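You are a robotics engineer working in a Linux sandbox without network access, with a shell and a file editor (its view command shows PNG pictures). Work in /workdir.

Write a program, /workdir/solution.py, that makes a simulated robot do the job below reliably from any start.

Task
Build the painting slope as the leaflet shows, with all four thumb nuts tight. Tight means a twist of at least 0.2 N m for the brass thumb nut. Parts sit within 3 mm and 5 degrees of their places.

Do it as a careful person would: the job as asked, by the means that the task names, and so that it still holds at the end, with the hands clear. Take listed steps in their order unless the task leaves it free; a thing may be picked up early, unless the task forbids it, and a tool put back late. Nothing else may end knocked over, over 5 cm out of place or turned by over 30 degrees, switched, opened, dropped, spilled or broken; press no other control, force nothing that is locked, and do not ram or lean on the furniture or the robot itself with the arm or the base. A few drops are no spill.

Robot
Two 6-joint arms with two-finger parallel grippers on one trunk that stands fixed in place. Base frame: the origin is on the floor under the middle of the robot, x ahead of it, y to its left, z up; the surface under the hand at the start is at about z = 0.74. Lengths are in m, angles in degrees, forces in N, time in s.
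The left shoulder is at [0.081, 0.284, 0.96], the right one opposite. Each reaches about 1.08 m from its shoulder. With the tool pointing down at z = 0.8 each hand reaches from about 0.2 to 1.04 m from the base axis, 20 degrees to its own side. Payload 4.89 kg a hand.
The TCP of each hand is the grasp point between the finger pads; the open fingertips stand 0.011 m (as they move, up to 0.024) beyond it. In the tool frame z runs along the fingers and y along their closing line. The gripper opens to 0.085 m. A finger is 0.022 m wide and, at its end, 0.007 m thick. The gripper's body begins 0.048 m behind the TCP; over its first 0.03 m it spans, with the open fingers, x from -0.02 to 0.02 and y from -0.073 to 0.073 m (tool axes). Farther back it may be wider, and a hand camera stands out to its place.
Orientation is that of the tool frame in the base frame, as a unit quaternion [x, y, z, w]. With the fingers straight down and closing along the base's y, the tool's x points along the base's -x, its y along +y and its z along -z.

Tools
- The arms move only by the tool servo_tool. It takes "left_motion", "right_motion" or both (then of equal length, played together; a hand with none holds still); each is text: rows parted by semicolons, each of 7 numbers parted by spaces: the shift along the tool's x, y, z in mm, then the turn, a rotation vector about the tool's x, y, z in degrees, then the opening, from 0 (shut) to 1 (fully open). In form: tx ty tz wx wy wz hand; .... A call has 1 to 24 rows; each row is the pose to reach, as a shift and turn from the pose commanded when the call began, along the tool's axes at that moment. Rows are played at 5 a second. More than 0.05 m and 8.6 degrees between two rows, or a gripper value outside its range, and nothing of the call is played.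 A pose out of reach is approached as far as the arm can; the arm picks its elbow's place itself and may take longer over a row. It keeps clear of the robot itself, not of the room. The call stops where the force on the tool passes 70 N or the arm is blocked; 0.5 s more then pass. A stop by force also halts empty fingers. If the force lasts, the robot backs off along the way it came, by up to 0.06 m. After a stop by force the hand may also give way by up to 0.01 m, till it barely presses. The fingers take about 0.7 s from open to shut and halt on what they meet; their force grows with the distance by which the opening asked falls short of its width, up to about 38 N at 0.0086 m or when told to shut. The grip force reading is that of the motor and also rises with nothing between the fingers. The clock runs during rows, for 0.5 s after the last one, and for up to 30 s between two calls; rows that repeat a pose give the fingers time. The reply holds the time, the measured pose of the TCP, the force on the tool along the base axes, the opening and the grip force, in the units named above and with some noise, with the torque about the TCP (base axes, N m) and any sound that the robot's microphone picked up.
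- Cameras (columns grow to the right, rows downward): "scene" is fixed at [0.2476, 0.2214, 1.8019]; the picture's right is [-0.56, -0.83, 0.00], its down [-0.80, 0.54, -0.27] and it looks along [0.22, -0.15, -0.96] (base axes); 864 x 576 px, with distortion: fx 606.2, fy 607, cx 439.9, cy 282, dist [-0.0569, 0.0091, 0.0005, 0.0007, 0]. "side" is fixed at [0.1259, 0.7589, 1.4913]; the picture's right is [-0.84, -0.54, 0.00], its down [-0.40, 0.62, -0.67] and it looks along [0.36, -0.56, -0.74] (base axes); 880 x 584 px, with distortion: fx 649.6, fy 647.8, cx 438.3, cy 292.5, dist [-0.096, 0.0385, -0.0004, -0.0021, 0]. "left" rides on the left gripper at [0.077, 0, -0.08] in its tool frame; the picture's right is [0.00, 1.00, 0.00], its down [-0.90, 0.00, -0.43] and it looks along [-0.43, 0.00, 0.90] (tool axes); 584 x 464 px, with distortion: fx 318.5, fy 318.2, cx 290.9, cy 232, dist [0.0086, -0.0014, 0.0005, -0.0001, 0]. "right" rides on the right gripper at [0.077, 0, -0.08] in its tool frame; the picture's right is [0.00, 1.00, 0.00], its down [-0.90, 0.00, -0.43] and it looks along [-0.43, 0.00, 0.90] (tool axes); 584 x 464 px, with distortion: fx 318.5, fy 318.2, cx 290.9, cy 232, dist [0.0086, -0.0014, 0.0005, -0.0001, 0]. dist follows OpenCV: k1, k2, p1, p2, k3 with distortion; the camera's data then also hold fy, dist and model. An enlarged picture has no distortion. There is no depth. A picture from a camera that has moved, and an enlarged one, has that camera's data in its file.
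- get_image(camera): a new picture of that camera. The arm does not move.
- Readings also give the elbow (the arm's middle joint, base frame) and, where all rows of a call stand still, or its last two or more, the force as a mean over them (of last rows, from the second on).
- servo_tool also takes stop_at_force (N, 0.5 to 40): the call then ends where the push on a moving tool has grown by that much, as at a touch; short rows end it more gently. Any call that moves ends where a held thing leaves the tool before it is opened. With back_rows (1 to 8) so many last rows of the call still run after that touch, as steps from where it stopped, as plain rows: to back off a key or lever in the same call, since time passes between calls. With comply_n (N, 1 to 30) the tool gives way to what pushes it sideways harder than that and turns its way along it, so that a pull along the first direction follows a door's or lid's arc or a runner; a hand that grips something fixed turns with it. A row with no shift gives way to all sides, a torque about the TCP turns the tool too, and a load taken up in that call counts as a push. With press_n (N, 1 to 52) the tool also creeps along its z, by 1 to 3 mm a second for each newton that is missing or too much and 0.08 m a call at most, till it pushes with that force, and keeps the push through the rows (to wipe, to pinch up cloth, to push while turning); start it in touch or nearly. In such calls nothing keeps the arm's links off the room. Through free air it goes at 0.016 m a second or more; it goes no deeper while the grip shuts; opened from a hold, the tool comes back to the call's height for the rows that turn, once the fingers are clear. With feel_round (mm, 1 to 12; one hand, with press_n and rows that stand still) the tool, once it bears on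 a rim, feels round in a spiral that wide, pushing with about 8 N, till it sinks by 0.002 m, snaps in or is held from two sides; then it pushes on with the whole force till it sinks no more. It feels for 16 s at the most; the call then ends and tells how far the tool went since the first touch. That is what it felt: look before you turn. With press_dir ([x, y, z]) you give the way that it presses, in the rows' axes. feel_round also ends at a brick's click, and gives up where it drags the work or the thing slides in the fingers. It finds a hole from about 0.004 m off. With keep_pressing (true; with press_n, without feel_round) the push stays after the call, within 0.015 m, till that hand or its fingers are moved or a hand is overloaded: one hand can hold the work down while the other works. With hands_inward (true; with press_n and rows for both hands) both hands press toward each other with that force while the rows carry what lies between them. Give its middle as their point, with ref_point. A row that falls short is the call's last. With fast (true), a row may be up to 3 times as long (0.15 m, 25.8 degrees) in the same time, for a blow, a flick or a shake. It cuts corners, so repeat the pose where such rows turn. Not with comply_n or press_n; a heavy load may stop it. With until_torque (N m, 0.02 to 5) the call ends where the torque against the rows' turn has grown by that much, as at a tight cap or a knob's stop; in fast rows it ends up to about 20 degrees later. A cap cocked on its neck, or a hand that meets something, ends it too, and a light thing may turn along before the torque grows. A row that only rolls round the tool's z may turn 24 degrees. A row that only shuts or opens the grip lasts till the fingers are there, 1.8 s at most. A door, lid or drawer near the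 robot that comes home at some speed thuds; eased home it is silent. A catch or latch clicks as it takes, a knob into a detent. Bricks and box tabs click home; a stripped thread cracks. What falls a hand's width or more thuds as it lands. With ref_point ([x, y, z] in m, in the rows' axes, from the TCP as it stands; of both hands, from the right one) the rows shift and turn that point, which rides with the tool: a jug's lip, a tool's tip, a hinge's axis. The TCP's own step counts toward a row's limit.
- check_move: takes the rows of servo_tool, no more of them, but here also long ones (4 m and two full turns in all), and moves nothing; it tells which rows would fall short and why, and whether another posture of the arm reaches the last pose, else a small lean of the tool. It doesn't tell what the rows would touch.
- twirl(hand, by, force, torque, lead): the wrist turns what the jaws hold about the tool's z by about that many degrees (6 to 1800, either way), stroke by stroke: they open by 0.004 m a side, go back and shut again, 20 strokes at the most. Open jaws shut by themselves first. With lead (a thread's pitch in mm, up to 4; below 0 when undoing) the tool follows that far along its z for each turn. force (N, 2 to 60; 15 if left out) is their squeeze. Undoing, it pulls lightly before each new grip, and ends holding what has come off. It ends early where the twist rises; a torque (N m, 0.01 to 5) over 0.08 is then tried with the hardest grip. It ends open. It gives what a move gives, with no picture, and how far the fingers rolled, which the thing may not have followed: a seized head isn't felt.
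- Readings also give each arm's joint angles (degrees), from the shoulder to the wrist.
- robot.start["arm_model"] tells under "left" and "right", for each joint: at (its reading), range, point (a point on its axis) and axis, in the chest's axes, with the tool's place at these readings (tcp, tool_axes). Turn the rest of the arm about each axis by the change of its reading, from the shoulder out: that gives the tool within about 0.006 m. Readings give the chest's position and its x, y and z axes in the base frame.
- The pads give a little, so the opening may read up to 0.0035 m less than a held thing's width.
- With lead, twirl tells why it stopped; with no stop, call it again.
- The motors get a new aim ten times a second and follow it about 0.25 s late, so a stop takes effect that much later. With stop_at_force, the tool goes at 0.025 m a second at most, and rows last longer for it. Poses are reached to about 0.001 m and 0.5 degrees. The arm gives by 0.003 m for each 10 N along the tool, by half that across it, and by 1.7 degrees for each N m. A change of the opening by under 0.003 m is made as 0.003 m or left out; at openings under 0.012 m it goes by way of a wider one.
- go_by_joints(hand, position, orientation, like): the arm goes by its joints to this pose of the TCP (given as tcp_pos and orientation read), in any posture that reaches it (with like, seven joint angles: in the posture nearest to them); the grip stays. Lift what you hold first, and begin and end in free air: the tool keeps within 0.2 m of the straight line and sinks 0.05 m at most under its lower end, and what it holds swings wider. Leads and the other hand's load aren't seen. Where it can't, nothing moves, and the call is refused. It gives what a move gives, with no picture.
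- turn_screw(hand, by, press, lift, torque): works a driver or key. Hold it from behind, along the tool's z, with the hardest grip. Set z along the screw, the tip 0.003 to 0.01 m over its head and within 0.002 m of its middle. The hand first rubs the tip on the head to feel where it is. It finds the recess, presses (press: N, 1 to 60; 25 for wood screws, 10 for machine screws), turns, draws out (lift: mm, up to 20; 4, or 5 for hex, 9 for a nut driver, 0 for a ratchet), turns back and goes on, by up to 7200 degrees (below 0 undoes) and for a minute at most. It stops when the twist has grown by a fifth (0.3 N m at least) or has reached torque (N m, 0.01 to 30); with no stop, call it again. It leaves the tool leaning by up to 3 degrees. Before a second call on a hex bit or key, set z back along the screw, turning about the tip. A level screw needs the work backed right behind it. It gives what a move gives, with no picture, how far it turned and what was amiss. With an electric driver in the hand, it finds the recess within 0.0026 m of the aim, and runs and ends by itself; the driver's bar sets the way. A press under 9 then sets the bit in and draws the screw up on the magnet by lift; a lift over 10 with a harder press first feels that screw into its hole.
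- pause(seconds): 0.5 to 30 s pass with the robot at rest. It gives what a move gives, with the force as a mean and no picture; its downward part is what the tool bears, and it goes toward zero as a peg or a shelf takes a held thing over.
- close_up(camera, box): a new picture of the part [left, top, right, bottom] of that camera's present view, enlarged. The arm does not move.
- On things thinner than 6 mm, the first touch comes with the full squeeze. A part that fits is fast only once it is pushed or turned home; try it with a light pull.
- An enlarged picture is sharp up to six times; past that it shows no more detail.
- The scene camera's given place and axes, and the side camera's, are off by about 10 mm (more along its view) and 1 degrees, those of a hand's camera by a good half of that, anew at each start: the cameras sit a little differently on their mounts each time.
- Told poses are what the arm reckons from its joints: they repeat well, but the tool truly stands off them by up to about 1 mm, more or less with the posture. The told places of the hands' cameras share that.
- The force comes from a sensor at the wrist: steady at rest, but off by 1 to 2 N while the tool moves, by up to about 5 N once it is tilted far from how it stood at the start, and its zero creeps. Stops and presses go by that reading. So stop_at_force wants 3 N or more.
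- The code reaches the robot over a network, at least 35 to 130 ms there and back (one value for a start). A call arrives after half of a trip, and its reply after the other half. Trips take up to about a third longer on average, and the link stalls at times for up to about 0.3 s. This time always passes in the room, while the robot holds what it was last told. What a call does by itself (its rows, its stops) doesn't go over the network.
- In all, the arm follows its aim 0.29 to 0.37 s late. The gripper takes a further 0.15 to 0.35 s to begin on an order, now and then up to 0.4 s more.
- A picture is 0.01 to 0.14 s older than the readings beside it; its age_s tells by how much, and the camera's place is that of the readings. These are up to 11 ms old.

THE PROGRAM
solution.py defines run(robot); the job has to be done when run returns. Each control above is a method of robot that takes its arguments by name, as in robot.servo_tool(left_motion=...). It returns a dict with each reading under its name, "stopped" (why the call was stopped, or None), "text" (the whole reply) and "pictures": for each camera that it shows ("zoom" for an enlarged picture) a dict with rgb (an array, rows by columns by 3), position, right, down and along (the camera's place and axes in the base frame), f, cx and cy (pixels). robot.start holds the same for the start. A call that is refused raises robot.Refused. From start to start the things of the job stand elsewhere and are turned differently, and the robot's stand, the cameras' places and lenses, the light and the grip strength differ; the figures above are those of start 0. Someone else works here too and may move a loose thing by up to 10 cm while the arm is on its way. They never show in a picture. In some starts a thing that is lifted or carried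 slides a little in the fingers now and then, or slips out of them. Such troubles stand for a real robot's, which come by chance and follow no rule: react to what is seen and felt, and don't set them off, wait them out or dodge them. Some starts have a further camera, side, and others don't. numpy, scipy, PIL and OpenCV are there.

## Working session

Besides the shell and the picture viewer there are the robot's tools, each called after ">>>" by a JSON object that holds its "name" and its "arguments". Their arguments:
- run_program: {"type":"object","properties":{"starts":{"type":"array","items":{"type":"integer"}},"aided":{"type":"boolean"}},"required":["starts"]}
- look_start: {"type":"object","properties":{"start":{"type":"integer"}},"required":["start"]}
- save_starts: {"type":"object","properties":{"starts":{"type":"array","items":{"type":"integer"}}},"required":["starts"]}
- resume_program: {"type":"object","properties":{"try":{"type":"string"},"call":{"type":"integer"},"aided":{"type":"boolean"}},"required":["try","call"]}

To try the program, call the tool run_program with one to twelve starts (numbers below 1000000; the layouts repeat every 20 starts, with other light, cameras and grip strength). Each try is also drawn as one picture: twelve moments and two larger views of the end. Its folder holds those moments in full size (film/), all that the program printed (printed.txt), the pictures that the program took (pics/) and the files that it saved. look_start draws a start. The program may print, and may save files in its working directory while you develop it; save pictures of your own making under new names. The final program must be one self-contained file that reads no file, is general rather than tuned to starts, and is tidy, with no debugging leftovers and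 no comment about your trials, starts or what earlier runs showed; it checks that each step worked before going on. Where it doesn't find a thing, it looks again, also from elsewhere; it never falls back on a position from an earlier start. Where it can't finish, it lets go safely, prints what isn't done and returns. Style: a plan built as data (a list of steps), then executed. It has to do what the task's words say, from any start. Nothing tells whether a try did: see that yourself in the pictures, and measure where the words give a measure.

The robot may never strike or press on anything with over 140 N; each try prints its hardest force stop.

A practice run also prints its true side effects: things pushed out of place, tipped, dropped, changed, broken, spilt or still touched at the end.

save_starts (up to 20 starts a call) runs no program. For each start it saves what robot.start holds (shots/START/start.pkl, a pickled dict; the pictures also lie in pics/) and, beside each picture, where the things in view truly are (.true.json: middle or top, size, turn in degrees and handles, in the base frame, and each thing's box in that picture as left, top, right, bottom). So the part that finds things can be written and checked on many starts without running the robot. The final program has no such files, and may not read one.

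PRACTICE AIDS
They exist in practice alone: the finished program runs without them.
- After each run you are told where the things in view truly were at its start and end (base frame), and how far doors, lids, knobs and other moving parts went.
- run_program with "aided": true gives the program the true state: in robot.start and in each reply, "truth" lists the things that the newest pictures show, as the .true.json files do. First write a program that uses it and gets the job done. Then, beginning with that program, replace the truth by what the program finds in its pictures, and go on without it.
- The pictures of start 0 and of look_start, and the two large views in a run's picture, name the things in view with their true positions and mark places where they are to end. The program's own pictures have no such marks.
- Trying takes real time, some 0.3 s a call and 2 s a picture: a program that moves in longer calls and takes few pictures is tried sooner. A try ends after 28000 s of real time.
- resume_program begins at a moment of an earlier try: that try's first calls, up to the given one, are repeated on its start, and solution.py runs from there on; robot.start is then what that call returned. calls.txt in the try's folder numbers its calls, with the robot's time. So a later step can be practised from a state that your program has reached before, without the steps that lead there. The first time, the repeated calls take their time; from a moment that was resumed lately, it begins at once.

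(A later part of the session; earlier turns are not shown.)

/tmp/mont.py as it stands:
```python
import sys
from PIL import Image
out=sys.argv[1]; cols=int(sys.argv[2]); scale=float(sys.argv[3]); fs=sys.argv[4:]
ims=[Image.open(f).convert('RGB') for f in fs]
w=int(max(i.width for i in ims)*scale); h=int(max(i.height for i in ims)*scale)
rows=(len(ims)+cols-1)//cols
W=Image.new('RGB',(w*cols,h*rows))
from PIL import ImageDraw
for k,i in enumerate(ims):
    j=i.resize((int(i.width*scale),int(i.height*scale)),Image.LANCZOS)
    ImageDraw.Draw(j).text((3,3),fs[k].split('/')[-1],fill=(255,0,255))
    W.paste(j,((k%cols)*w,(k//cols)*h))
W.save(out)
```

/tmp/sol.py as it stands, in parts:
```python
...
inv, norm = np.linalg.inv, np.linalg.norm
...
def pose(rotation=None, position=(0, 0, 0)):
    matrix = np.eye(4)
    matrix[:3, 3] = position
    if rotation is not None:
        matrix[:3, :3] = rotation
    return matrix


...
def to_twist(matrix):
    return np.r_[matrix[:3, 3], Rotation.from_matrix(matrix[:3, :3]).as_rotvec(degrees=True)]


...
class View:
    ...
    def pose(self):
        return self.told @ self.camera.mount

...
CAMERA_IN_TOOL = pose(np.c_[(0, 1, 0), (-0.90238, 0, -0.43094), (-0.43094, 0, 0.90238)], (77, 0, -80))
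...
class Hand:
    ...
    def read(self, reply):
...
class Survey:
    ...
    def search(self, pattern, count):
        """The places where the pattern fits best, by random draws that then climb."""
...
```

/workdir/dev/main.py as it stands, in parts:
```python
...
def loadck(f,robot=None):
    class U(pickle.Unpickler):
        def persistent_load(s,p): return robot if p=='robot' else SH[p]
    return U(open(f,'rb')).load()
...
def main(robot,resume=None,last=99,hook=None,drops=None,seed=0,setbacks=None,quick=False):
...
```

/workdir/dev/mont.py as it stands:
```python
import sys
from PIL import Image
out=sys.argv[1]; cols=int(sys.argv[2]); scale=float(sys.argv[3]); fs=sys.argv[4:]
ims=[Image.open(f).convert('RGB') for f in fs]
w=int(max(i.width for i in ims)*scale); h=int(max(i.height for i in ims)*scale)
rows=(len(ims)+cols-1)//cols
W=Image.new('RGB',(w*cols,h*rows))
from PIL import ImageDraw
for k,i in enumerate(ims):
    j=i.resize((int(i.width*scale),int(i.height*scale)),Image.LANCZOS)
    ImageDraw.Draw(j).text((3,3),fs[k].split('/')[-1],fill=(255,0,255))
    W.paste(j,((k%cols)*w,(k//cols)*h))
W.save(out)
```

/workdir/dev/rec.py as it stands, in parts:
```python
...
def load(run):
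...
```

```bash
cd /workdir; cp solution.py /tmp/solution_038.py; ls runs/038_start635 runs/038_start635/pics | head -30; wc runs/038_start635/calls.txt; sed -n 150,215p runs/038_start635/calls.txt | cut -c1-260; cat dev/pics_at.py; cat dev/rec.py
```

```text
runs/038_start635:
calls.txt
film
film.png
pics
printed.txt
solution.py

runs/038_start635/pics:
000_left.json
000_left.png
000_right.json
000_right.png
000_scene.json
000_scene.png
000_side.json
000_side.png
006_right.json
006_right.png
009_right.json
009_right.png
011_right.json
011_right.png
014_right.json
014_right.png
018_left.json
018_left.png
021_left.json
021_left.png
023_left.json
 1054  4216 24130 runs/038_start635/calls.txt
150 339.2 s servo_tool
151 343.3 s servo_tool
152 343.4 s get_image
153 345.1 s servo_tool
154 347.1 s servo_tool
155 348.8 s servo_tool
156 349.9 s pause
157 350.9 s pause
158 352.8 s servo_tool
159 356.3 s servo_tool
160 359.5 s servo_tool
161 359.7 s get_image
162 362.4 s servo_tool
163 362.4 s get_image
164 365.4 s servo_tool
165 365.4 s get_image
166 367.9 s servo_tool
167 368.0 s get_image
168 372.5 s servo_tool
169 377.3 s servo_tool
170 377.3 s get_image
171 380.0 s servo_tool
172 380.1 s get_image
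173 383.0 s servo_tool
174 383.0 s get_image
175 385.6 s servo_tool
176 385.6 s get_image
177 396.0 s servo_tool
178 396.1 s get_image
179 398.6 s servo_tool
180 398.6 s get_image
181 402.6 s servo_tool
182 402.6 s get_image
183 404.9 s servo_tool
184 405.0 s get_image
185 407.3 s servo_tool
186 407.3 s get_image
187 409.6 s servo_tool
188 409.7 s get_image
189 413.6 s servo_tool
190 413.7 s get_image
191 416.2 s servo_tool
192 416.2 s get_image
193 430.4 s servo_tool
194 433.9 s servo_tool
195 434.0 s get_image
196 436.3 s servo_tool
197 436.4 s get_image
198 439.5 s servo_tool
199 443.6 s servo_tool
200 443.6 s get_image
201 444.7 s pause
202 445.8 s pause
203 447.3 s servo_tool
204 450.8 s servo_tool
205 454.5 s servo_tool
206 458.4 s servo_tool
207 458.5 s get_image
208 461.2 s servo_tool
209 461.3 s get_image
210 464.2 s servo_tool
211 464.2 s get_image
212 466.8 s servo_tool
213 466.8 s get_image
214 472.0 s servo_tool
215 476.1 s servo_tool
# montage of the pictures of a self-contained run between two robot times
import glob,sys,os
r='/workdir/runs/'+sys.argv[1]; t0,t1=map(float,sys.argv[2:4])
fs=sorted((f for f in glob.glob(r+'/pics/*.png') if '/000_' not in f),key=lambda f:int(f.split('/')[-1].split('_')[0]))
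gi=[c for c in (l.split() for l in open(r+'/calls.txt')) if c[3]=='get_image']
sel=[(c[0],c[1],f) for c,f in zip(gi,fs) if t0<float(c[1])<t1]
print([(a,b,f.split('/')[-1]) for a,b,f in sel])
os.system('python /workdir/dev/mont.py /tmp/m.png 4 0.6 '+' '.join(f for _,_,f in sel[:16]))
# recording wrapper: keeps every picture with the gap, logs calls
import pickle, time, numpy as np
class Rec:
    def __init__(s,robot):
        s.robot=robot; s.start=robot.start; s.Refused=robot.Refused; s.last=robot.start; s.n=0; s.log=[]; s.name=''; s.truth=robot.start.get('truth'); s.f=open('calls.log','w'); s.t0=time.time()
    def __getattr__(s,k):
        fn=getattr(s.robot,k)
        def call(**kw):
            t=time.time(); r=fn(**kw); s.n+=1
            if 'left_tcp_pos' in r: s.last=r
            if r.get('truth'): s.truth=r['truth']
            for c,p in r['pictures'].items():
                cam=kw.get('camera'); q={a:b for a,b in p.items() if a!='rgb'}
                q.update(n=s.n,cam=cam,name=s.name,file='pics/%03d_%s.png'%(s.n,c),gap=s.last.get(str(cam)+'_finger_gap',0)*1000,truth=r.get('truth'))
                s.log.append(q); s.save()
            o={a:b for a,b in kw.items() if 'motion' not in a}
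            side=[a[:-7] for a in kw if 'motion' in a] or ([kw['hand']] if 'hand' in kw else [])
            msg='%d %.0fs(%.1f) %s %s %s'%(s.n,time.time()-s.t0,time.time()-t,k,side,o)
            for h in side:
                if h+'_tcp_pos' in r: msg+=' p%s F%s T%s g%.1f/%.0fN'%(np.round(np.array(r[h+'_tcp_pos'])*1000,1).tolist(),r[h+'_ft_force'],r[h+'_torque'],r[h+'_finger_gap']*1000,r[h+'_finger_force'])
            if r.get('stopped'): msg+=' STOP '+str(r['stopped'])
            extra=[l for l in r['text'].split('\n') if not l.startswith(('left_','right_','chest','time_s','stopped')) and 'joints allow' not in l and k not in('get_image','close_up')]
            s.f.write(msg+' '+' | '.join(extra)+'\n'); s.f.flush()
            return r
        return call
    def save(s): pickle.dump(s.log,open('log.pkl','wb'))
def load(run):
    from PIL import Image
    log=pickle.load(open(run+'/log.pkl','rb'))
    import glob,os
    fs=sorted((f for f in glob.glob(run+'/pics/*.png') if not os.path.basename(f).startswith('000_')),key=lambda f:int(os.path.basename(f).split('_')[0]))
    for q,f in zip(log,fs): q['file']='pics/'+os.path.basename(f)
    class P(dict):
        def __missing__(d,k):
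            if k=='rgb': return np.array(Image.open(run+'/'+d['file']).convert('RGB'))
            raise KeyError(k)
    return [P(q) for q in log]
```

View /workdir/runs/038_start635/film.png

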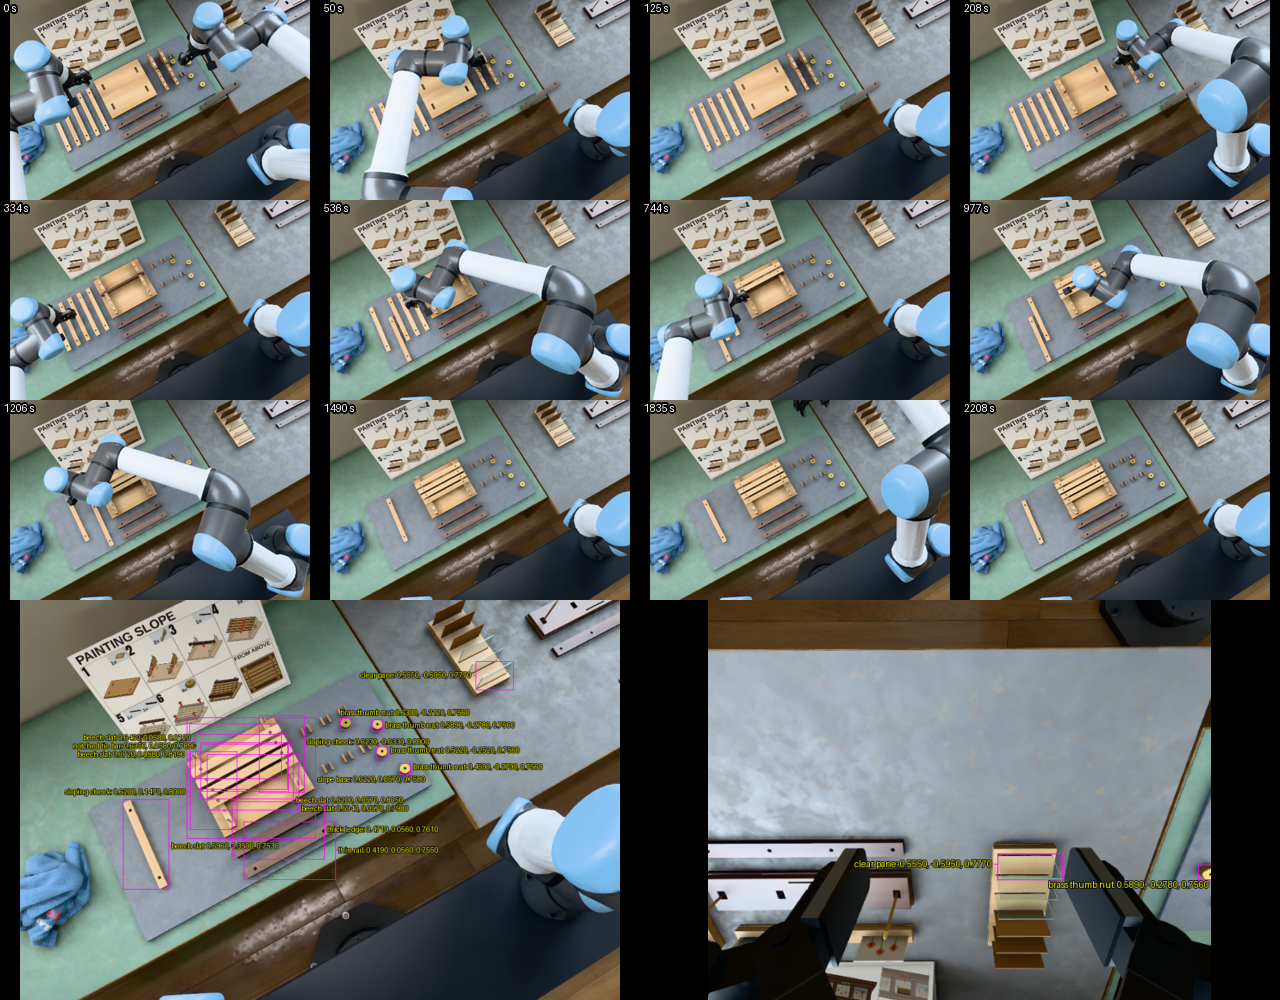

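View /workdir/runs/038_start630/film.png

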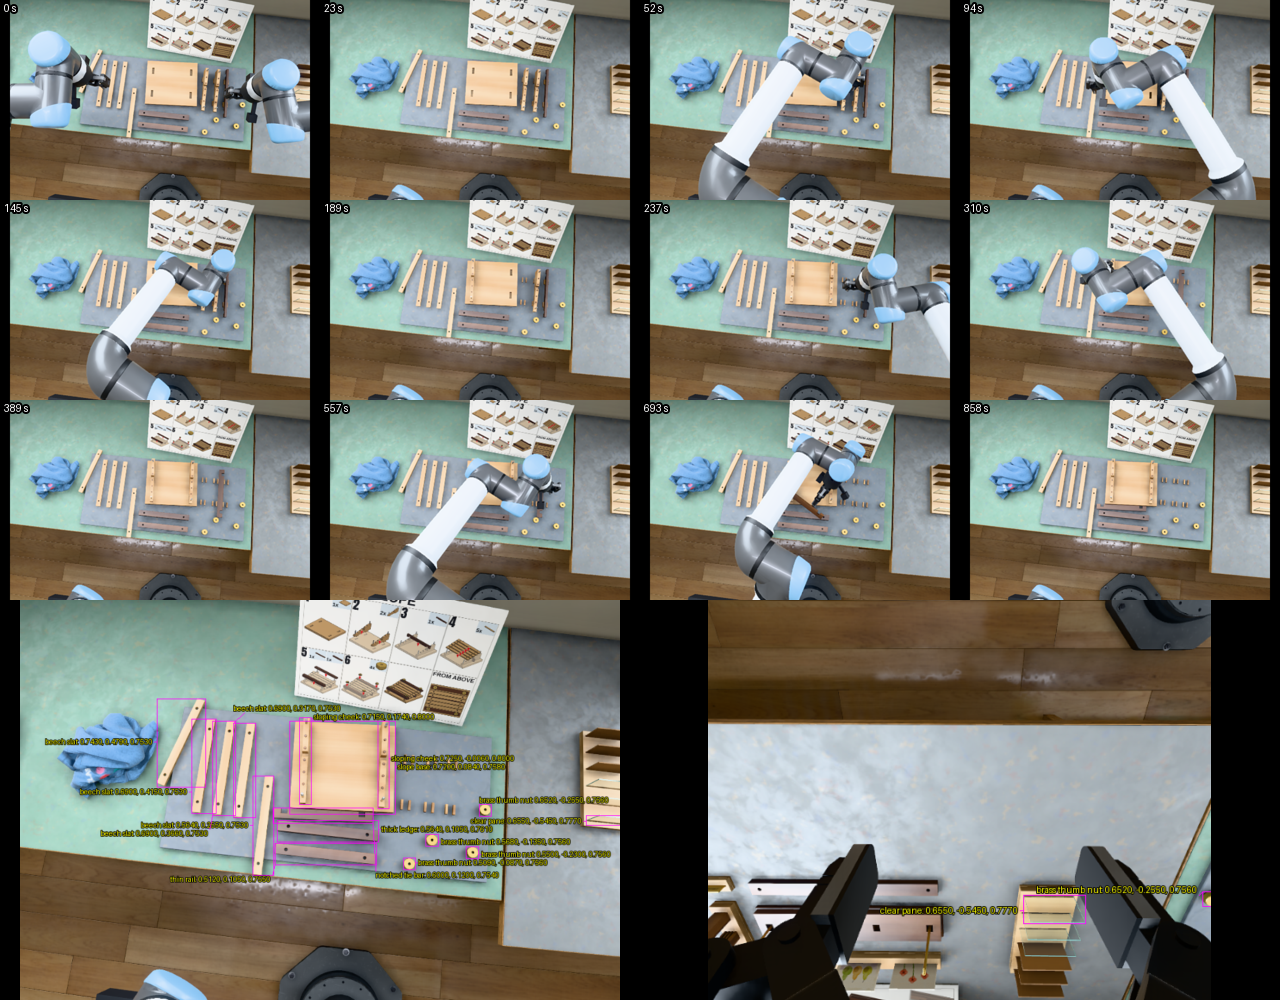

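```bash
cd /workdir; python dev/pics_at.py 038_start635 325 346; python dev/pics_at.py 038_start635 430 446 ; python - <<'EOF'
import os
r='/workdir/runs/038_start635/pics/'
import glob
fs=sorted((f for f in glob.glob(r+'*.png') if '/000_' not in f),key=lambda f:int(f.split('/')[-1].split('_')[0]))
gi=[c for c in (l.split() for l in open(r+'../calls.txt')) if c[3]=='get_image']
sel=[f for c,f in zip(gi,fs) if 325<float(c[1])<346 or 430<float(c[1])<446]
os.system('python /workdir/dev/mont.py /tmp/m.png 3 0.9 '+' '.join(sel))
EOF
sed -n 262,288p src/f_build.py
```

```text
[('143', '326.6', '174_left.png'), ('145', '328.9', '176_left.png'), ('147', '334.1', '179_left.png'), ('149', '336.5', '181_left.png'), ('152', '343.4', '184_left.png')]
[('195', '434.0', '231_left.png'), ('197', '436.4', '233_left.png'), ('200', '443.6', '236_left.png')]
                    hand.go(shift(*move) @ hand.aim, step=5, press_n=4)
                    hand.fly(shift(z=60) @ hand.aim)
                    thing.pose = shift(*move - 1.5 * unit(move)) @ thing.pose
                    return
        thing.doubted += 1
        raise Setback(f"the fingers have no room round the {thing.shape.name}")

    def take(self, grasp, thing, views, more=()):
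        """Closes the fingers on the thing after a last look from just above it."""
        hand, hold = grasp.hand, grasp.hold
        hand.opening = grasp.opening / FULL_GAP
        self.travel(hand, thing.pose @ hold.tool @ shift(z=-35 - 25 * bool(more)), more)
        view, blockers = hand.look(), [*self.scene.things(thing), *more]
        spread = (1, 1, 1, 4, 4, 1) if thing.shape is NUT else (1, 1, 1, 1, 0.5, 0.5) if views else (2, 2, 2, 2, 1, 1)
        found = fit(thing.shape, thing.pose, [*views, view], spread, blockers)
        last = fit(thing.shape, found.pose, [view], (0.5, 0.5, 0.5, 0.5, 0.3, 0.3), blockers)
        note("again", found.score, last.score, to_twist(inv(thing.pose) @ found.pose))  # build: drop
        if last.score < 0.45:
            raise Setback(f"the {thing.shape.name} is no longer where it was seen")
        thing.pose, target = found.pose, found.pose @ hold.tool
        self.tried.append(target)
        hand.feel(target @ shift(z=-22))
        if hand.go(target, stop_at_force=5):
            if apart(hand.pose, target)[0] > 3:
                raise Setback(f"the fingers met something beside the {thing.shape.name}")
            hand.fly(hand.aim @ shift(z=-1.5))
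        hand.grip(0)
```

View /tmp/m.png

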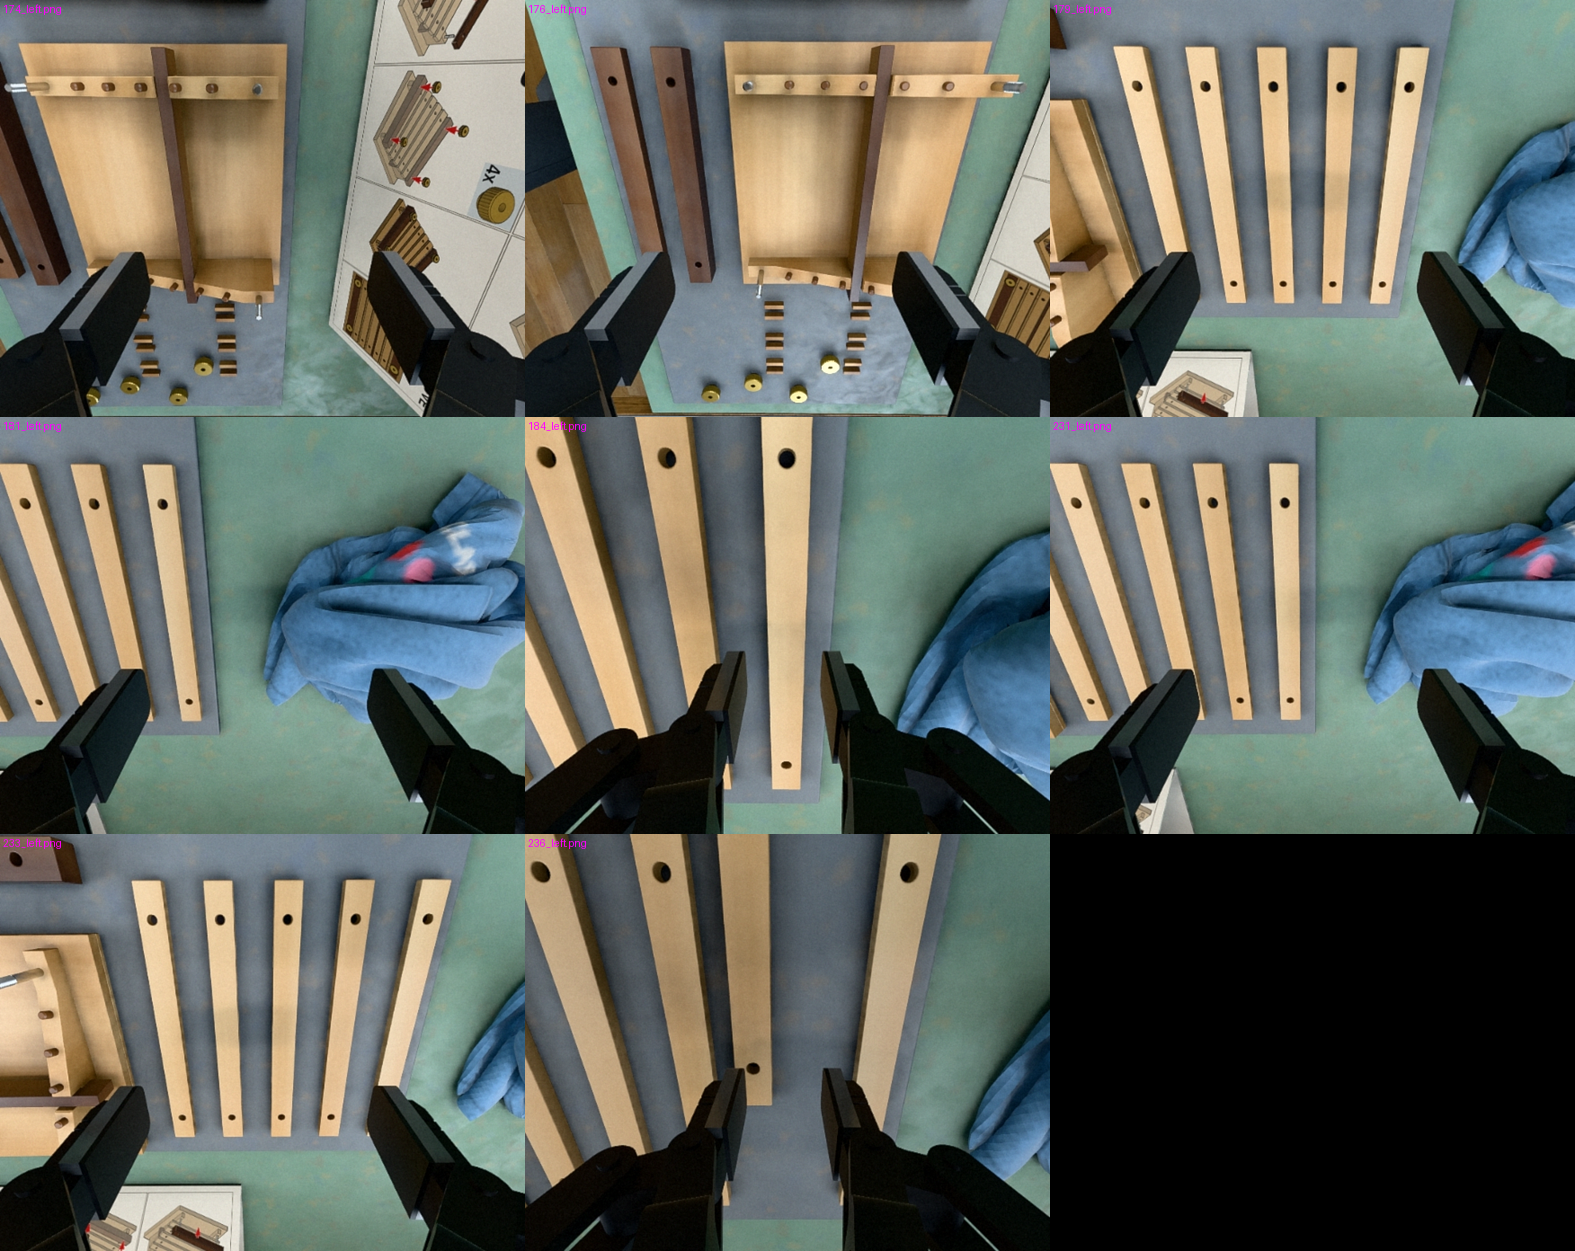

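```bash
cd /workdir; cat > solution.py <<'EOF'
import sys; sys.path[:0]=['/workdir/dev','/workdir/src']
from main import main
def run(robot): main(robot,setbacks=1,last=4)
EOF
```

```text
(no output)
```

>>> {"name": "run_program", "arguments": {"starts": [635,630]}}

```text
start 635: the program ran to its end; ended at 448 s after 205 calls; force stops 0; side effects: none; picture: runs/039_start635/film.png
truly, at the start (base frame, m): slope base middle [0.621, 0.057, 0.758], turned -90.0 degrees; sloping cheek middle [0.607, -0.118, 0.793], turned -90.0 degrees; sloping cheek middle [0.607, -0.173, 0.793], turned -90.0 degrees; notched tie bar middle [0.372, -0.331, 0.745], turned 95.0 degrees; beech slat middle [0.595, 0.22, 0.753], turned 0.0 degrees; beech slat middle [0.594, 0.269, 0.753], turned 0.0 degrees; beech slat middle [0.594, 0.318, 0.753], turned 0.0 degrees; beech slat middle [0.594, 0.367, 0.753], turned 0.0 degrees; beech slat middle [0.594, 0.416, 0.753], turned 0.0 degrees; thick ledge middle [0.471, 0.056, 0.761], turned -90.0 degrees; thin rail middle [0.418, 0.056, 0.755], turned -90.0 degrees; brass thumb nut middle [0.458, -0.279, 0.756], turned 90.0 degrees; brass thumb nut middle [0.522, -0.253, 0.756], turned 136.0 degrees; brass thumb nut middle [0.588, -0.278, 0.756], turned 90.0 degrees; brass thumb nut middle [0.63, -0.212, 0.756], turned -163.0 degrees; grey drawing board middle [0.566, 0.062, 0.748], turned -90.0 degrees
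truly, at the end (base frame, m): slope base middle [0.621, 0.057, 0.758], turned -90.0 degrees; sloping cheek middle [0.62, 0.147, 0.8], turned -90.0 degrees; sloping cheek middle [0.622, -0.033, 0.8], turned -90.0 degrees; notched tie bar middle [0.634, 0.057, 0.789], turned -90.0 degrees; beech slat middle [0.595, 0.22, 0.753], turned 0.0 degrees; beech slat middle [0.594, 0.269, 0.753], turned 0.0 degrees; beech slat middle [0.594, 0.318, 0.753], turned 0.0 degrees; beech slat middle [0.594, 0.367, 0.753], turned 0.0 degrees; beech slat middle [0.594, 0.417, 0.753], turned -2.0 degrees; thick ledge middle [0.471, 0.056, 0.761], turned -90.0 degrees; thin rail middle [0.418, 0.056, 0.755], turned -90.0 degrees; brass thumb nut middle [0.458, -0.279, 0.756], turned 90.0 degrees; brass thumb nut middle [0.522, -0.253, 0.756], turned 136.0 degrees; brass thumb nut middle [0.588, -0.278, 0.756], turned 90.0 degrees; brass thumb nut middle [0.63, -0.212, 0.756], turned -163.0 degrees; clear pane middle [0.555, -0.595, 0.777], turned -90.0 degrees

start 630: the program ran to its end; ended at 516 s after 237 calls; force stops 0; side effects: none; picture: runs/039_start630/film.png
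truly, at the start (base frame, m): slope base middle [0.72, 0.084, 0.758], turned 93.0 degrees; sloping cheek middle [0.7, -0.07, 0.793], turned -90.0 degrees; sloping cheek middle [0.7, -0.125, 0.793], turned -90.0 degrees; notched tie bar middle [0.7, -0.175, 0.761], turned 0.0 degrees; beech slat middle [0.564, 0.255, 0.753], turned 1.0 degrees; beech slat middle [0.69, 0.317, 0.753], turned 0.0 degrees; beech slat middle [0.69, 0.366, 0.753], turned 0.0 degrees; beech slat middle [0.69, 0.415, 0.753], turned 0.0 degrees; beech slat middle [0.743, 0.479, 0.753], turned 164.0 degrees; thick ledge middle [0.565, 0.105, 0.761], turned -90.0 degrees; thin rail middle [0.512, 0.105, 0.755], turned -90.0 degrees; brass thumb nut middle [0.55, -0.23, 0.756], turned 90.0 degrees; brass thumb nut middle [0.569, -0.136, 0.756], turned -133.0 degrees; brass thumb nut middle [0.652, -0.255, 0.756], turned -122.0 degrees; brass thumb nut middle [0.509, -0.087, 0.756], turned -69.0 degrees; grey drawing board middle [0.66, 0.11, 0.748], turned -90.0 degrees
truly, at the end (base frame, m): slope base middle [0.715, 0.081, 0.758], turned 92.0 degrees; sloping cheek middle [0.712, 0.171, 0.8], turned -88.0 degrees; sloping cheek middle [0.718, -0.009, 0.8], turned -88.0 degrees; notched tie bar middle [0.728, 0.081, 0.789], turned 92.0 degrees; beech slat middle [0.766, 0.083, 0.82], turned -88.0 degrees; beech slat middle [0.69, 0.317, 0.753], turned 0.0 degrees; beech slat middle [0.69, 0.366, 0.753], turned 0.0 degrees; beech slat middle [0.74, 0.082, 0.812], turned -88.0 degrees; beech slat middle [0.743, 0.479, 0.753], turned 164.0 degrees; thick ledge middle [0.565, 0.105, 0.761], turned -90.0 degrees; thin rail middle [0.512, 0.105, 0.755], turned -90.0 degrees; brass thumb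 nut middle [0.55, -0.23, 0.756], turned 90.0 degrees; brass thumb nut middle [0.569, -0.136, 0.756], turned -133.0 degrees; brass thumb nut middle [0.652, -0.255, 0.756], turned -122.0 degrees; brass thumb nut middle [0.509, -0.087, 0.756], turned -69.0 degrees; leaflet middle [0.971, 0.005, 0.873], turned -95.0 degrees
```

```bash
cd /workdir; cp /tmp/solution_038.py solution.py; grep -E "^(==|gap|again|grasp|calib|slat|inspected)" runs/039_start635/out.txt | cut -c1-200; sed -n 148,160p runs/039_start635/calls.log | cut -c1-250; echo; python - <<'EOF'
import glob,re,collections
d=collections.defaultdict(list)
for f in sorted(glob.glob('/workdir/runs/03[4-9]*/out.txt')):
    side=None; r=collections.defaultdict(list)
    for l in open(f):
        if l.startswith('grasp'): side=l.split()[1]
        if l.startswith('gap'):
            g,w=map(float,l.split()[1:3]); r[side,round(w)].append(round(g-w,1))
    print(f.split('/')[-2],{k:(min(v),max(v)) for k,v in sorted(r.items())})
EOF
```

```text
== 0 cheek 1 call 0 lost real 0 cpu 0
calibrated 12 0.95 [1.   8.58 5.32 0.39 0.05 0.01] [620.82  57.36 767.04   0.02   0.07   0.43]
calibrated 12 0.94 [-3.54  2.91 -2.67  0.17 -0.04  0.15] [620.92  57.76 766.82  -0.01   0.07   0.37]
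== 0 cheek 1 call 54  real 115 cpu 25
inspected left cheek 0.78 [ 606.93 -117.93  792.81] [ 0.11 -0.7  -0.14] 0.13
grasp left 427.98 True 26 [20.    0.   33.49  0.    0.    0.  ] 0.46 0.13
again 0.82 0.85 [-0.06 -0.01  0.09  0.29 -0.05  0.02]
gap 14.1 14 [-0.28  0.65 -0.1 ]
== 1 cheek 2 call 79  real 192 cpu 27
inspected right cheek 0.78 [ 607.38 -172.34  792.2 ] [ 0.28 -0.02 -0.57] 0.18
grasp right 396.86 True 26 [20.    0.   33.49  0.    0.    0.  ] 0.36 0.18
again 0.84 0.87 [-0.07 -0.03  0.05 -0.09  0.01 -0.  ]
gap 14.1 14 [-0.42 -0.07 -0.39]
== 2 tie bar call 104  real 252 cpu 29
inspected right tie bar 0.89 [ 372.36 -330.21  745.56] [0.15 0.46 0.27] 88.97
grasp right 1795.07 False 36.0 [-72.    22.15  -0.   -90.    -0.    -0.  ] -85.05 1.04
again 0.86 0.85 [ 0.05 -0.1  -0.02 -0.2   0.04  0.03]
gap 24.1 24.0 [-0.29 -0.36 -0.12]
again 0.85 0.84 [-0.26 -0.36 -0.03 -0.01 -0.08 -0.54]
gap 10.0 10 [-1.71  0.95 -1.49]
== 3 slat 1 call 142  real 379 cpu 33
inspected left slat 0.91 [593.09 416.58 753.9 ] [-0.26  0.08  0.39] 0.24
grasp left 488.11 True 32 [-10.     0.    24.84   0.     0.     0.  ] 0.55 0.24
again 0.93 0.96 [ 0.1  -0.04 -0.08  0.07  0.05 -0.05]
gap 0.0 20 [-1.73  0.7   4.18]
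slat 1: the fingers missed the slat
== 3 slat 1 call 152 lost real 399 cpu 34
== 3 slat 1 call 189  real 480 cpu 49
inspected left slat 0.95 [593.76 367.43 753.8 ] [ 0.18 -0.02  0.4 ] 0.22
grasp left 488.69 True 32 [-10.     0.    24.84   0.     0.     0.  ] 0.43 0.22
again 0.94 0.95 [ 0.02 -0.05  0.03  0.1  -0.04 -0.01]
gap 0.0 20 [-2.06  0.21  3.3 ]
slat 1: the fingers missed the slat
148 392s(2.3) servo_tool ['left'] {'stop_at_force': np.float64(4.0)} p[584.2, 416.2, 815.4] F[-0.8, 0.1, 0.2] T[0.03, -0.1, 0.0] g31.4/0N 
149 393s(0.7) get_image [] {'camera': 'left'} 
150 394s(1.3) servo_tool ['left'] {'stop_at_force': np.float64(4.003079925844139)} p[584.1, 416.1, 801.9] F[-0.9, 0.7, 1.2] T[-0.06, -0.1, 0.01] g31.4/0N 
151 395s(1.5) servo_tool ['left'] {'stop_at_force': 5} p[584.0, 416.2, 779.8] F[-0.7, 0.7, 0.4] T[-0.07, -0.07, -0.01] g31.4/0N 
152 399s(3.8) servo_tool ['left'] {} p[583.9, 416.3, 781.6] F[-2.2, 0.9, 5.4] T[-0.03, -0.11, -0.01] g0.0/33N 
153 402s(2.7) pause [] {'seconds': 0.5} 
154 405s(2.7) pause [] {'seconds': 0.5} 
155 410s(5.5) servo_tool ['left'] {} p[583.8, 416.3, 782.0] F[-0.7, 0.2, 1.4] T[0.0, -0.06, -0.02] g8.1/0N 
156 413s(2.9) servo_tool ['left'] {'stop_at_force': 6} p[583.5, 416.1, 839.7] F[-0.6, 0.5, -0.1] T[-0.06, -0.07, -0.02] g8.1/0N 
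157 415s(1.9) servo_tool ['left'] {} p[479.7, 420.0, 1100.9] F[-1.2, -0.6, -0.4] T[0.13, -0.15, -0.04] g85.1/0N 
158 416s(0.9) get_image [] {'camera': 'left'} 
159 418s(2.1) servo_tool ['left'] {} p[690.6, 419.3, 1101.3] F[-2.3, -0.6, 0.0] T[0.09, -0.31, -0.03] g85.1/0N 
160 419s(0.7) get_image [] {'camera': 'left'} 

034_start404 {('left', 20): (0.1, 0.1), ('right', 10): (-0.1, -0.1), ('right', 14): (0.1, 0.1), ('right', 24): (-0.1, -0.1), ('right', 26): (-0.5, -0.2)}
034_start407 {('left', 20): (0.0, 0.0), ('left', 24): (-0.1, -0.1), ('left', 26): (0.0, 0.0), ('right', 10): (-0.1, -0.1), ('right', 14): (0.0, 0.0), ('right', 26): (0.0, 0.0)}
034_start408 {('left', 14): (0.0, 0.0), ('left', 20): (0.2, 0.2), ('left', 24): (0.1, 0.1), ('left', 26): (-0.8, -0.8), ('right', 10): (0.1, 0.1), ('right', 14): (0.0, 0.0), ('right', 24): (0.1, 0.1), ('right', 26): (-0.8, -0.1)}
035_start410 {('left', 14): (-0.1, -0.1), ('left', 20): (-0.1, -0.1), ('left', 24): (0.0, 0.0), ('left', 26): (-0.3, -0.1), ('right', 10): (0.1, 0.1), ('right', 14): (-0.1, -0.1), ('right', 26): (-0.8, -0.1)}
035_start411 {('left', 14): (-0.1, -0.1), ('left', 20): (0.1, 0.1), ('left', 24): (-0.1, -0.1), ('left', 26): (-0.9, -0.3), ('right', 10): (-0.1, -0.1), ('right', 14): (-0.1, -0.1), ('right', 26): (-0.3, 0.0)}
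035_start412 {('left', 20): (0.0, 0.0), ('left', 24): (-0.1, -0.1), ('right', 10): (-0.1, -0.1), ('right', 14): (0.0, 0.0)}
035_start413 {('left', 20): (-20.0, 0.0), ('right', 10): (0.0, 0.0), ('right', 14): (0.0, 0.0), ('right', 24): (0.0, 0.0), ('right', 26): (-0.5, 0.0)}
035_start414 {}
035_start415 {('left', 14): (0.1, 0.1), ('left', 20): (0.1, 0.1), ('left', 24): (-0.1, -0.1), ('right', 10): (-0.1, -0.1), ('right', 14): (0.1, 0.1), ('right', 24): (-0.1, -0.1), ('right', 26): (-0.9, -0.2)}
035_start416 {('left', 10): (-0.1, -0.1), ('left', 14): (0.1, 0.1), ('left', 20): (-0.2, -0.2), ('left', 24): (0.0, 0.0), ('left', 26): (-0.4, -0.1), ('right', 14): (0.1, 0.1), ('right', 26): (-0.1, -0.1)}
035_start417 {('left', 20): (0.0, 0.0), ('left', 24): (0.1, 0.1), ('left', 26): (-0.4, -0.4), ('right', 10): (0.0, 0.0), ('right', 14): (0.0, 0.0), ('right', 26): (-0.4, 0.0)}
035_start418 {('left', 20): (0.1, 0.1), ('left', 24): (0.0, 0.0), ('left', 26): (-0.8, -0.8), ('right', 10): (0.0, 0.0), ('right', 14): (-0.1, -0.1), ('right', 24): (0.0, 0.0), ('right', 26): (-0.3, 0.0)}
035_start419 {('left', 14): (-0.1, -0.1), ('left', 20): (0.1, 0.1), ('left', 24): (-0.1, -0.1), ('left', 26): (0.0, 0.0), ('right', 10): (-0.1, -0.1), ('right', 14): (-0.1, -0.1), ('right', 26): (-0.9, 0.0)}
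037_start412 {('left', 20): (0.0, 0.0), ('left', 24): (-0.1, -0.1), ('right', 10): (-0.1, -0.1), ('right', 14): (0.0, 0.0), ('right', 24): (-0.1, -0.1), ('right', 26): (-0.8, 0.0)}
037_start414 {('left', 14): (-0.1, -0.1), ('left', 20): (-0.1, -0.1), ('left', 24): (0.0, 0.0), ('left', 26): (-0.3, -0.1), ('right', 10): (0.1, 0.1), ('right', 14): (-0.1, -0.1), ('right', 26): (-0.1, -0.1)}
037_start420 {('left', 14): (0.0, 0.0), ('left', 20): (0.2, 0.2), ('left', 24): (0.1, 0.1), ('left', 26): (-0.9, 0.3), ('right', 10): (0.1, 0.1), ('right', 14): (0.0, 0.0), ('right', 26): (-0.1, -0.1)}
037_start421 {('left', 14): (0.1, 0.1), ('left', 20): (-0.2, -0.2), ('left', 24): (0.0, 0.0), ('left', 26): (-0.7, -0.7), ('right', 10): (-0.1, -0.1), ('right', 14): (0.1, 0.1), ('right', 26): (-0.7, -0.1)}
037_start422 {('left', 20): (-0.1, -0.1), ('right', 10): (0.1, 0.1), ('right', 14): (0.0, 0.0), ('right', 24): (0.1, 0.1), ('right', 26): (-0.8, -0.1)}
037_start423 {('left', 20): (0.0, 0.0), ('left', 21): (-0.8, -0.8), ('left', 24): (0.0, 0.0), ('right', 10): (0.0, 0.0), ('right', 14): (0.0, 0.0), ('right', 20): (0.0, 0.0), ('right', 24): (0.0, 0.0), ('right', 26): (-0.7, 0.0)}
037_start424 {('left', 20): (-0.1, -0.1), ('right', 10): (0.1, 0.1), ('right', 14): (0.0, 0.0), ('right', 24): (0.1, 0.1), ('right', 26): (-0.5, 0.0)}
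037_start425 {('left', 14): (0.0, 0.0), ('left', 20): (-0.1, -0.1), ('left', 24): (0.2, 0.2), ('left', 26): (-0.3, 0.1), ('right', 10): (0.1, 0.1), ('right', 14): (0.0, 0.0), ('right', 26): (0.1, 0.1)}
037_start426 {('left', 20): (-0.1, -0.1), ('left', 24): (0.0, 0.0), ('right', 10): (0.0, 0.0), ('right', 14): (-0.1, -0.1), ('right', 24): (0.0, 0.0), ('right', 26): (0.0, 0.0)}
037_start501 {('left', 14): (0.1, 0.1), ('left', 20): (0.0, 0.0), ('left', 24): (0.1, 0.1), ('left', 26): (-0.8, -0.5), ('right', 10): (0.0, 0.0), ('right', 14): (0.1, 0.1), ('right', 26): (-0.8, -0.1)}
039_start630 {('left', 14): (0.0, 0.0), ('left', 20): (0.0, 0.0), ('right', 10): (0.1, 0.1), ('right', 14): (0.0, 0.0)}
039_start635 {('left', 14): (0.1, 0.1), ('left', 20): (-20.0, -20.0), ('right', 10): (0.0, 0.0), ('right', 14): (0.1, 0.1), ('right', 24): (0.1, 0.1)}
```

```bash
cd /workdir; python - <<'EOF'
import glob,re,collections,sys
sys.path[:0]=['/workdir/dev','/workdir/src']
from main import *
for f in sorted(glob.glob('/workdir/runs/03[5-9]*/calls.log')):
    L=open(f).read().split('\n'); out=[]
    for i,l in enumerate(L[:-1]):
        if "{'stop_at_force': 5}" in l:
            p=eval(re.search(r' p(\[.*?\])',l).group(1)); g=float(re.search(r' g([\d.]+)/',l).group(1))
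            m=re.search(r' g([\d.]+)/',L[i+1])
            if m and 29<g<34 and 775<p[2]<783:
                q=eval(re.search(r' p(\[.*?\])',L[i+1]).group(1))
                out.append('%.1f>%.1f%s'%(p[2],q[2],'' if float(m.group(1))>10 else 'MISS'))
    cks=sorted(glob.glob(f[:-9]+'ck*.pkl'),key=lambda f:int(f.split('ck')[-1][:-4]))
    b,_,_=loadck(cks[-1])
    print(f.split('/')[-2],b.hands[1].bias.round(1),' '.join(out))
EOF
```

```text
035_start410 [-0.7  0.1  0.5] 778.8>778.8 777.9>778.1 778.8>778.8 778.8>778.9 778.6>778.6
035_start411 [-0.3 -0.6  0.6] 777.6>777.6 777.3>777.4 776.5>776.5 777.4>777.4 778.2>778.2
035_start412 [ 0.5 -0.3  0.5] 778.0>778.0 778.1>778.1 777.9>777.9 777.8>777.9
035_start413 [0.6 0.  0.5] 778.4>778.4 778.3>778.3 778.6>778.6MISS 778.2>778.3 777.9>778.0 778.1>778.2
035_start414 [-0.3 -0.5  0.7] 
035_start415 [-0.  -0.5  0.5] 778.2>778.2 778.3>778.3 778.2>778.4 778.3>778.3 778.1>778.2
035_start416 [-0.6 -0.   0.4] 778.3>778.3 778.5>778.5 777.1>777.3 775.3>775.3 778.3>778.5 778.3>778.4
035_start417 [-0.2  0.4  0.5] 778.5>778.6 778.1>778.1 778.2>778.3 778.2>778.2 778.9>779.0
035_start418 [0.4 0.3 0.6] 778.2>778.5 778.0>778.1 778.1>778.1 777.9>777.9 777.6>777.7
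035_start419 [-0.4  0.4  0.6] 778.8>778.8 779.0>779.2 779.4>779.4 778.5>778.5 778.4>778.5
037_start412 [ 0.5 -0.3  0.6] 777.1>777.2 777.1>777.1 777.9>778.0 777.7>777.8 778.1>778.1
037_start414 [-0.3 -0.4  0.6] 779.2>779.3 778.8>778.8 778.5>778.5 778.7>778.7 778.0>778.2
037_start420 [-0.6 -0.2  0.5] 778.2>778.3 778.4>778.4 779.1>779.1 778.3>778.3 778.3>778.3 778.5>778.6
037_start421 [-0.5 -0.4  0.6] 778.9>779.0 778.6>778.7 778.5>778.6 778.6>778.7
037_start422 [-0.3  0.4  0.5] 779.3>779.4 779.1>779.2 778.9>778.9 778.8>778.9 778.6>778.6
037_start423 [-0.3  0.2  0.4] 778.9>778.9 778.5>778.5 778.6>778.5 778.7>778.7 779.4>779.5 778.7>778.8 779.3>779.3
037_start424 [0.5 0.1 0.4] 778.4>778.4 778.4>778.5 779.0>779.2 778.5>778.6 778.1>778.1
037_start425 [0.  0.6 0.5] 779.2>779.3 779.3>779.2 779.2>779.3 779.4>779.4 778.2>778.2 779.4>779.4
037_start426 [-0.7 -0.2  0.6] 778.8>778.8 779.1>779.0 778.5>778.5 778.7>778.8 778.5>778.5
037_start501 [0.2 0.4 0.6] 778.3>778.3 778.9>778.8 778.8>778.9 779.0>779.1
039_start630 [0.4 0.4 0.5] 778.2>778.2 778.4>778.4 778.0>778.0
039_start635 [-1.   0.4 -1.2] 779.8>781.6MISS 780.2>781.5MISS
```

```bash
cd /workdir; cat > /tmp/t_b.py <<'EOF'
import glob,re,collections,sys,pickle
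sys.path[:0]=['/workdir/dev','/workdir/src']
from main import *
from f_build import *
for f in sorted(glob.glob('/workdir/runs/03[79]*/calls.log')):
    L=[l for l in open(f).read().split('\n') if l[:1].isdigit()]; log=pickle.load(open(f[:-9]+'log.pkl','rb'))
    byn={int(l.split()[0]):l for l in L}
    cks=sorted(glob.glob(f[:-9]+'ck*.pkl'),key=lambda f:int(f.split('ck')[-1][:-4])); b,_,_=loadck(cks[-1])
    for side,h in zip(('right','left'),b.hands):
        A=[];y=[]
        for q in log:
            l=byn.get(q['n']-1,'')
            if q['cam']==side and "['%s']"%side in l and 'STOP' not in l:
                p=np.array(eval(re.search(r' p(\[.*?\])',l).group(1)))
                told=pose(np.c_[q['right'],q['down'],q['along']],np.array(q['position'])*1000)@inv(CAMERA_IN_TOOL)
                A.append(np.c_[np.eye(3),told[:3,:3]]); y.append(told[:3,3]-p)
        A=np.vstack(A);y=np.concatenate(y); s=np.linalg.lstsq(A,y,rcond=None)[0]
        ev=np.linalg.solve(h.evidence[:4,:4],h.evidence[:4,4])
        print(f.split('/')[-2],side[0],len(y)//3,'b',s[:3].round(1),'m',s[3:].round(1),'rms',(A@s-y).reshape(-1,3).std(0).round(2),'est',ev.round(1),'mount',to_twist(h.camera.mount).round(1)[:3])
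EOF
python /tmp/t_b.py; cat start0/pics/000_left.json; cat runs/039_start635/pics/000_left.json
```

```text
037_start412 r 114 b [-0.  -0.5  0. ] m [ 0.  -0.1  0. ] rms [0.17 0.14 0.17] est [-0.  -0.6 -0.  -0. ] mount [5.1 3.3 4.4]
037_start412 l 106 b [ 0.5 -0.2  0.6] m [-0.  -0.   0.1] rms [0.14 0.16 0.16] est [ 0.5 -0.3  0.6  0. ] mount [ 6.4  0.1 -0. ]
037_start414 r 61 b [-0.5  0.2 -0.1] m [-0.  -0.1 -0.1] rms [0.14 0.13 0.15] est [-0.5  0.1  0.   0. ] mount [-4.9  5.4  8.7]
037_start414 l 112 b [-0.3 -0.4  0.7] m [-0.  -0.1  0.1] rms [0.16 0.14 0.17] est [-0.3 -0.4  0.6  0.1] mount [-0.5 -8.   0.2]
037_start420 r 94 b [-0.4  0.4 -0.1] m [ 0.  -0.1  0.1] rms [0.16 0.15 0.15] est [-0.4  0.3 -0.1 -0. ] mount [ 1.8  3.7 -6.5]
037_start420 l 152 b [-0.6 -0.1  0.6] m [-0.2 -0.1  0.6] rms [0.15 0.15 0.18] est [-0.6 -0.2  0.5  0.5] mount [ -2.1  -1.  -14.6]
037_start421 r 62 b [-0.6  0.5 -0.1] m [-0.  -0.2 -0.1] rms [0.15 0.13 0.13] est [-0.6  0.3 -0.   0. ] mount [  2.8  -1.  -13.2]
037_start421 l 107 b [-0.5 -0.3  0.7] m [-0.  -0.1  0.2] rms [0.15 0.15 0.16] est [-0.5 -0.4  0.6  0.1] mount [-3.   2.7 -1.3]
037_start422 r 101 b [0.4 0.4 0.3] m [-0.  -0.1  0.3] rms [0.15 0.15 0.14] est [0.4 0.4 0.  0.1] mount [ 2.5  3.1 -4.6]
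037_start422 l 61 b [-0.3  0.4  0.8] m [-0.  -0.   0.3] rms [0.16 0.13 0.14] est [-0.3  0.4  0.5  0. ] mount [-2.  -0.9  1.3]
037_start423 r 164 b [0.1 0.4 0.1] m [-0.   0.   0.1] rms [0.15 0.15 0.15] est [0.1 0.4 0.  0.1] mount [ 3.7 -2.6  0.9]
037_start423 l 145 b [-0.3  0.2  0.4] m [0. 0. 0.] rms [0.16 0.16 0.16] est [-0.3  0.2  0.4  0. ] mount [ 0.7 -1.8 10.6]
037_start424 r 128 b [ 0.4 -0.4  0.1] m [-0.  -0.   0.1] rms [0.16 0.16 0.16] est [ 0.4 -0.4  0.   0. ] mount [ 4.7 -5.6  1.1]
037_start424 l 99 b [0.5 0.2 0.5] m [-0.  -0.   0.1] rms [0.14 0.16 0.16] est [0.5 0.1 0.4 0. ] mount [-2.6 -6.  -2.4]
037_start425 r 78 b [0.6 0.4 0.1] m [-0.  -0.1  0. ] rms [0.15 0.15 0.14] est [0.6 0.3 0.1 0.1] mount [0.6 1.3 2.9]
037_start425 l 124 b [0.1 0.6 0.7] m [ 0.  -0.1  0.2] rms [0.15 0.14 0.17] est [ 0.   0.6  0.5 -0. ] mount [ 2.4  2.5 -0.2]
037_start426 r 92 b [-0.7  0.5  0.1] m [-0.  -0.1  0.2] rms [0.14 0.16 0.15] est [-0.7  0.5 -0.   0.1] mount [ 2.1 -2.9  2. ]
037_start426 l 73 b [-0.7 -0.2  0.7] m [-0.  -0.   0.2] rms [0.15 0.18 0.15] est [-0.7 -0.2  0.6  0.1] mount [ 0.3 -0.2 -4.6]
037_start501 r 62 b [0.6 0.1 0.2] m [-0.   0.   0.1] rms [0.15 0.15 0.18] est [0.6 0.1 0.1 0.1] mount [-0.4 -0.1  3. ]
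037_start501 l 109 b [0.2 0.4 0.7] m [-0.   0.   0.2] rms [0.15 0.15 0.14] est [0.2 0.4 0.6 0.1] mount [-4.8 -4.2  2.1]
039_start630 r 42 b [ 0.7 -0.1  0.2] m [-0.  -0.1  0.1] rms [0.16 0.16 0.17] est [ 0.7 -0.2  0.1  0. ] mount [-6.6  3.7 -0.5]
039_start630 l 48 b [0.4 0.5 0.6] m [-0.  -0.1  0.1] rms [0.12 0.14 0.16] est [0.4 0.4 0.5 0. ] mount [ 0.1 -1.9 -9. ]
039_start635 r 38 b [0.1 0.8 0.2] m [-0.   0.   0.2] rms [0.14 0.14 0.15] est [0.  0.9 0.1 0.1] mount [-3.5  2.9 -2.7]
039_start635 l 37 b [-0.5  0.3  0.6] m [1.1 0.1 0.6] rms [0.2  0.13 0.13] est [-1.   0.4 -1.2 -1.5] mount [1.  8.6 5.3]
{"position": [0.5412, 0.3725, 1.1338], "right": [0.0006, 1.0, -0.0011], "down": [0.9017, -0.0001, 0.4323], "along": [0.4323, -0.0012, -0.9017], "f": 318.5, "cx": 290.9, "cy": 232.0, "fy": 318.2, "dist": [0.0086, -0.0014, 0.0005, -0.0001, 0], "model": "radial", "age_s": 0.124}{"position": [0.5161, 0.2082, 1.1578], "right": [0.0006, 1.0, 0.0008], "down": [0.9024, -0.0008, 0.4309], "along": [0.4309, 0.0005, -0.9024], "f": 318.5, "cx": 290.9, "cy": 232.0, "fy": 318.2, "dist": [0.0086, -0.0014, 0.0005, -0.0001, 0], "model": "radial", "age_s": 0.117}
```

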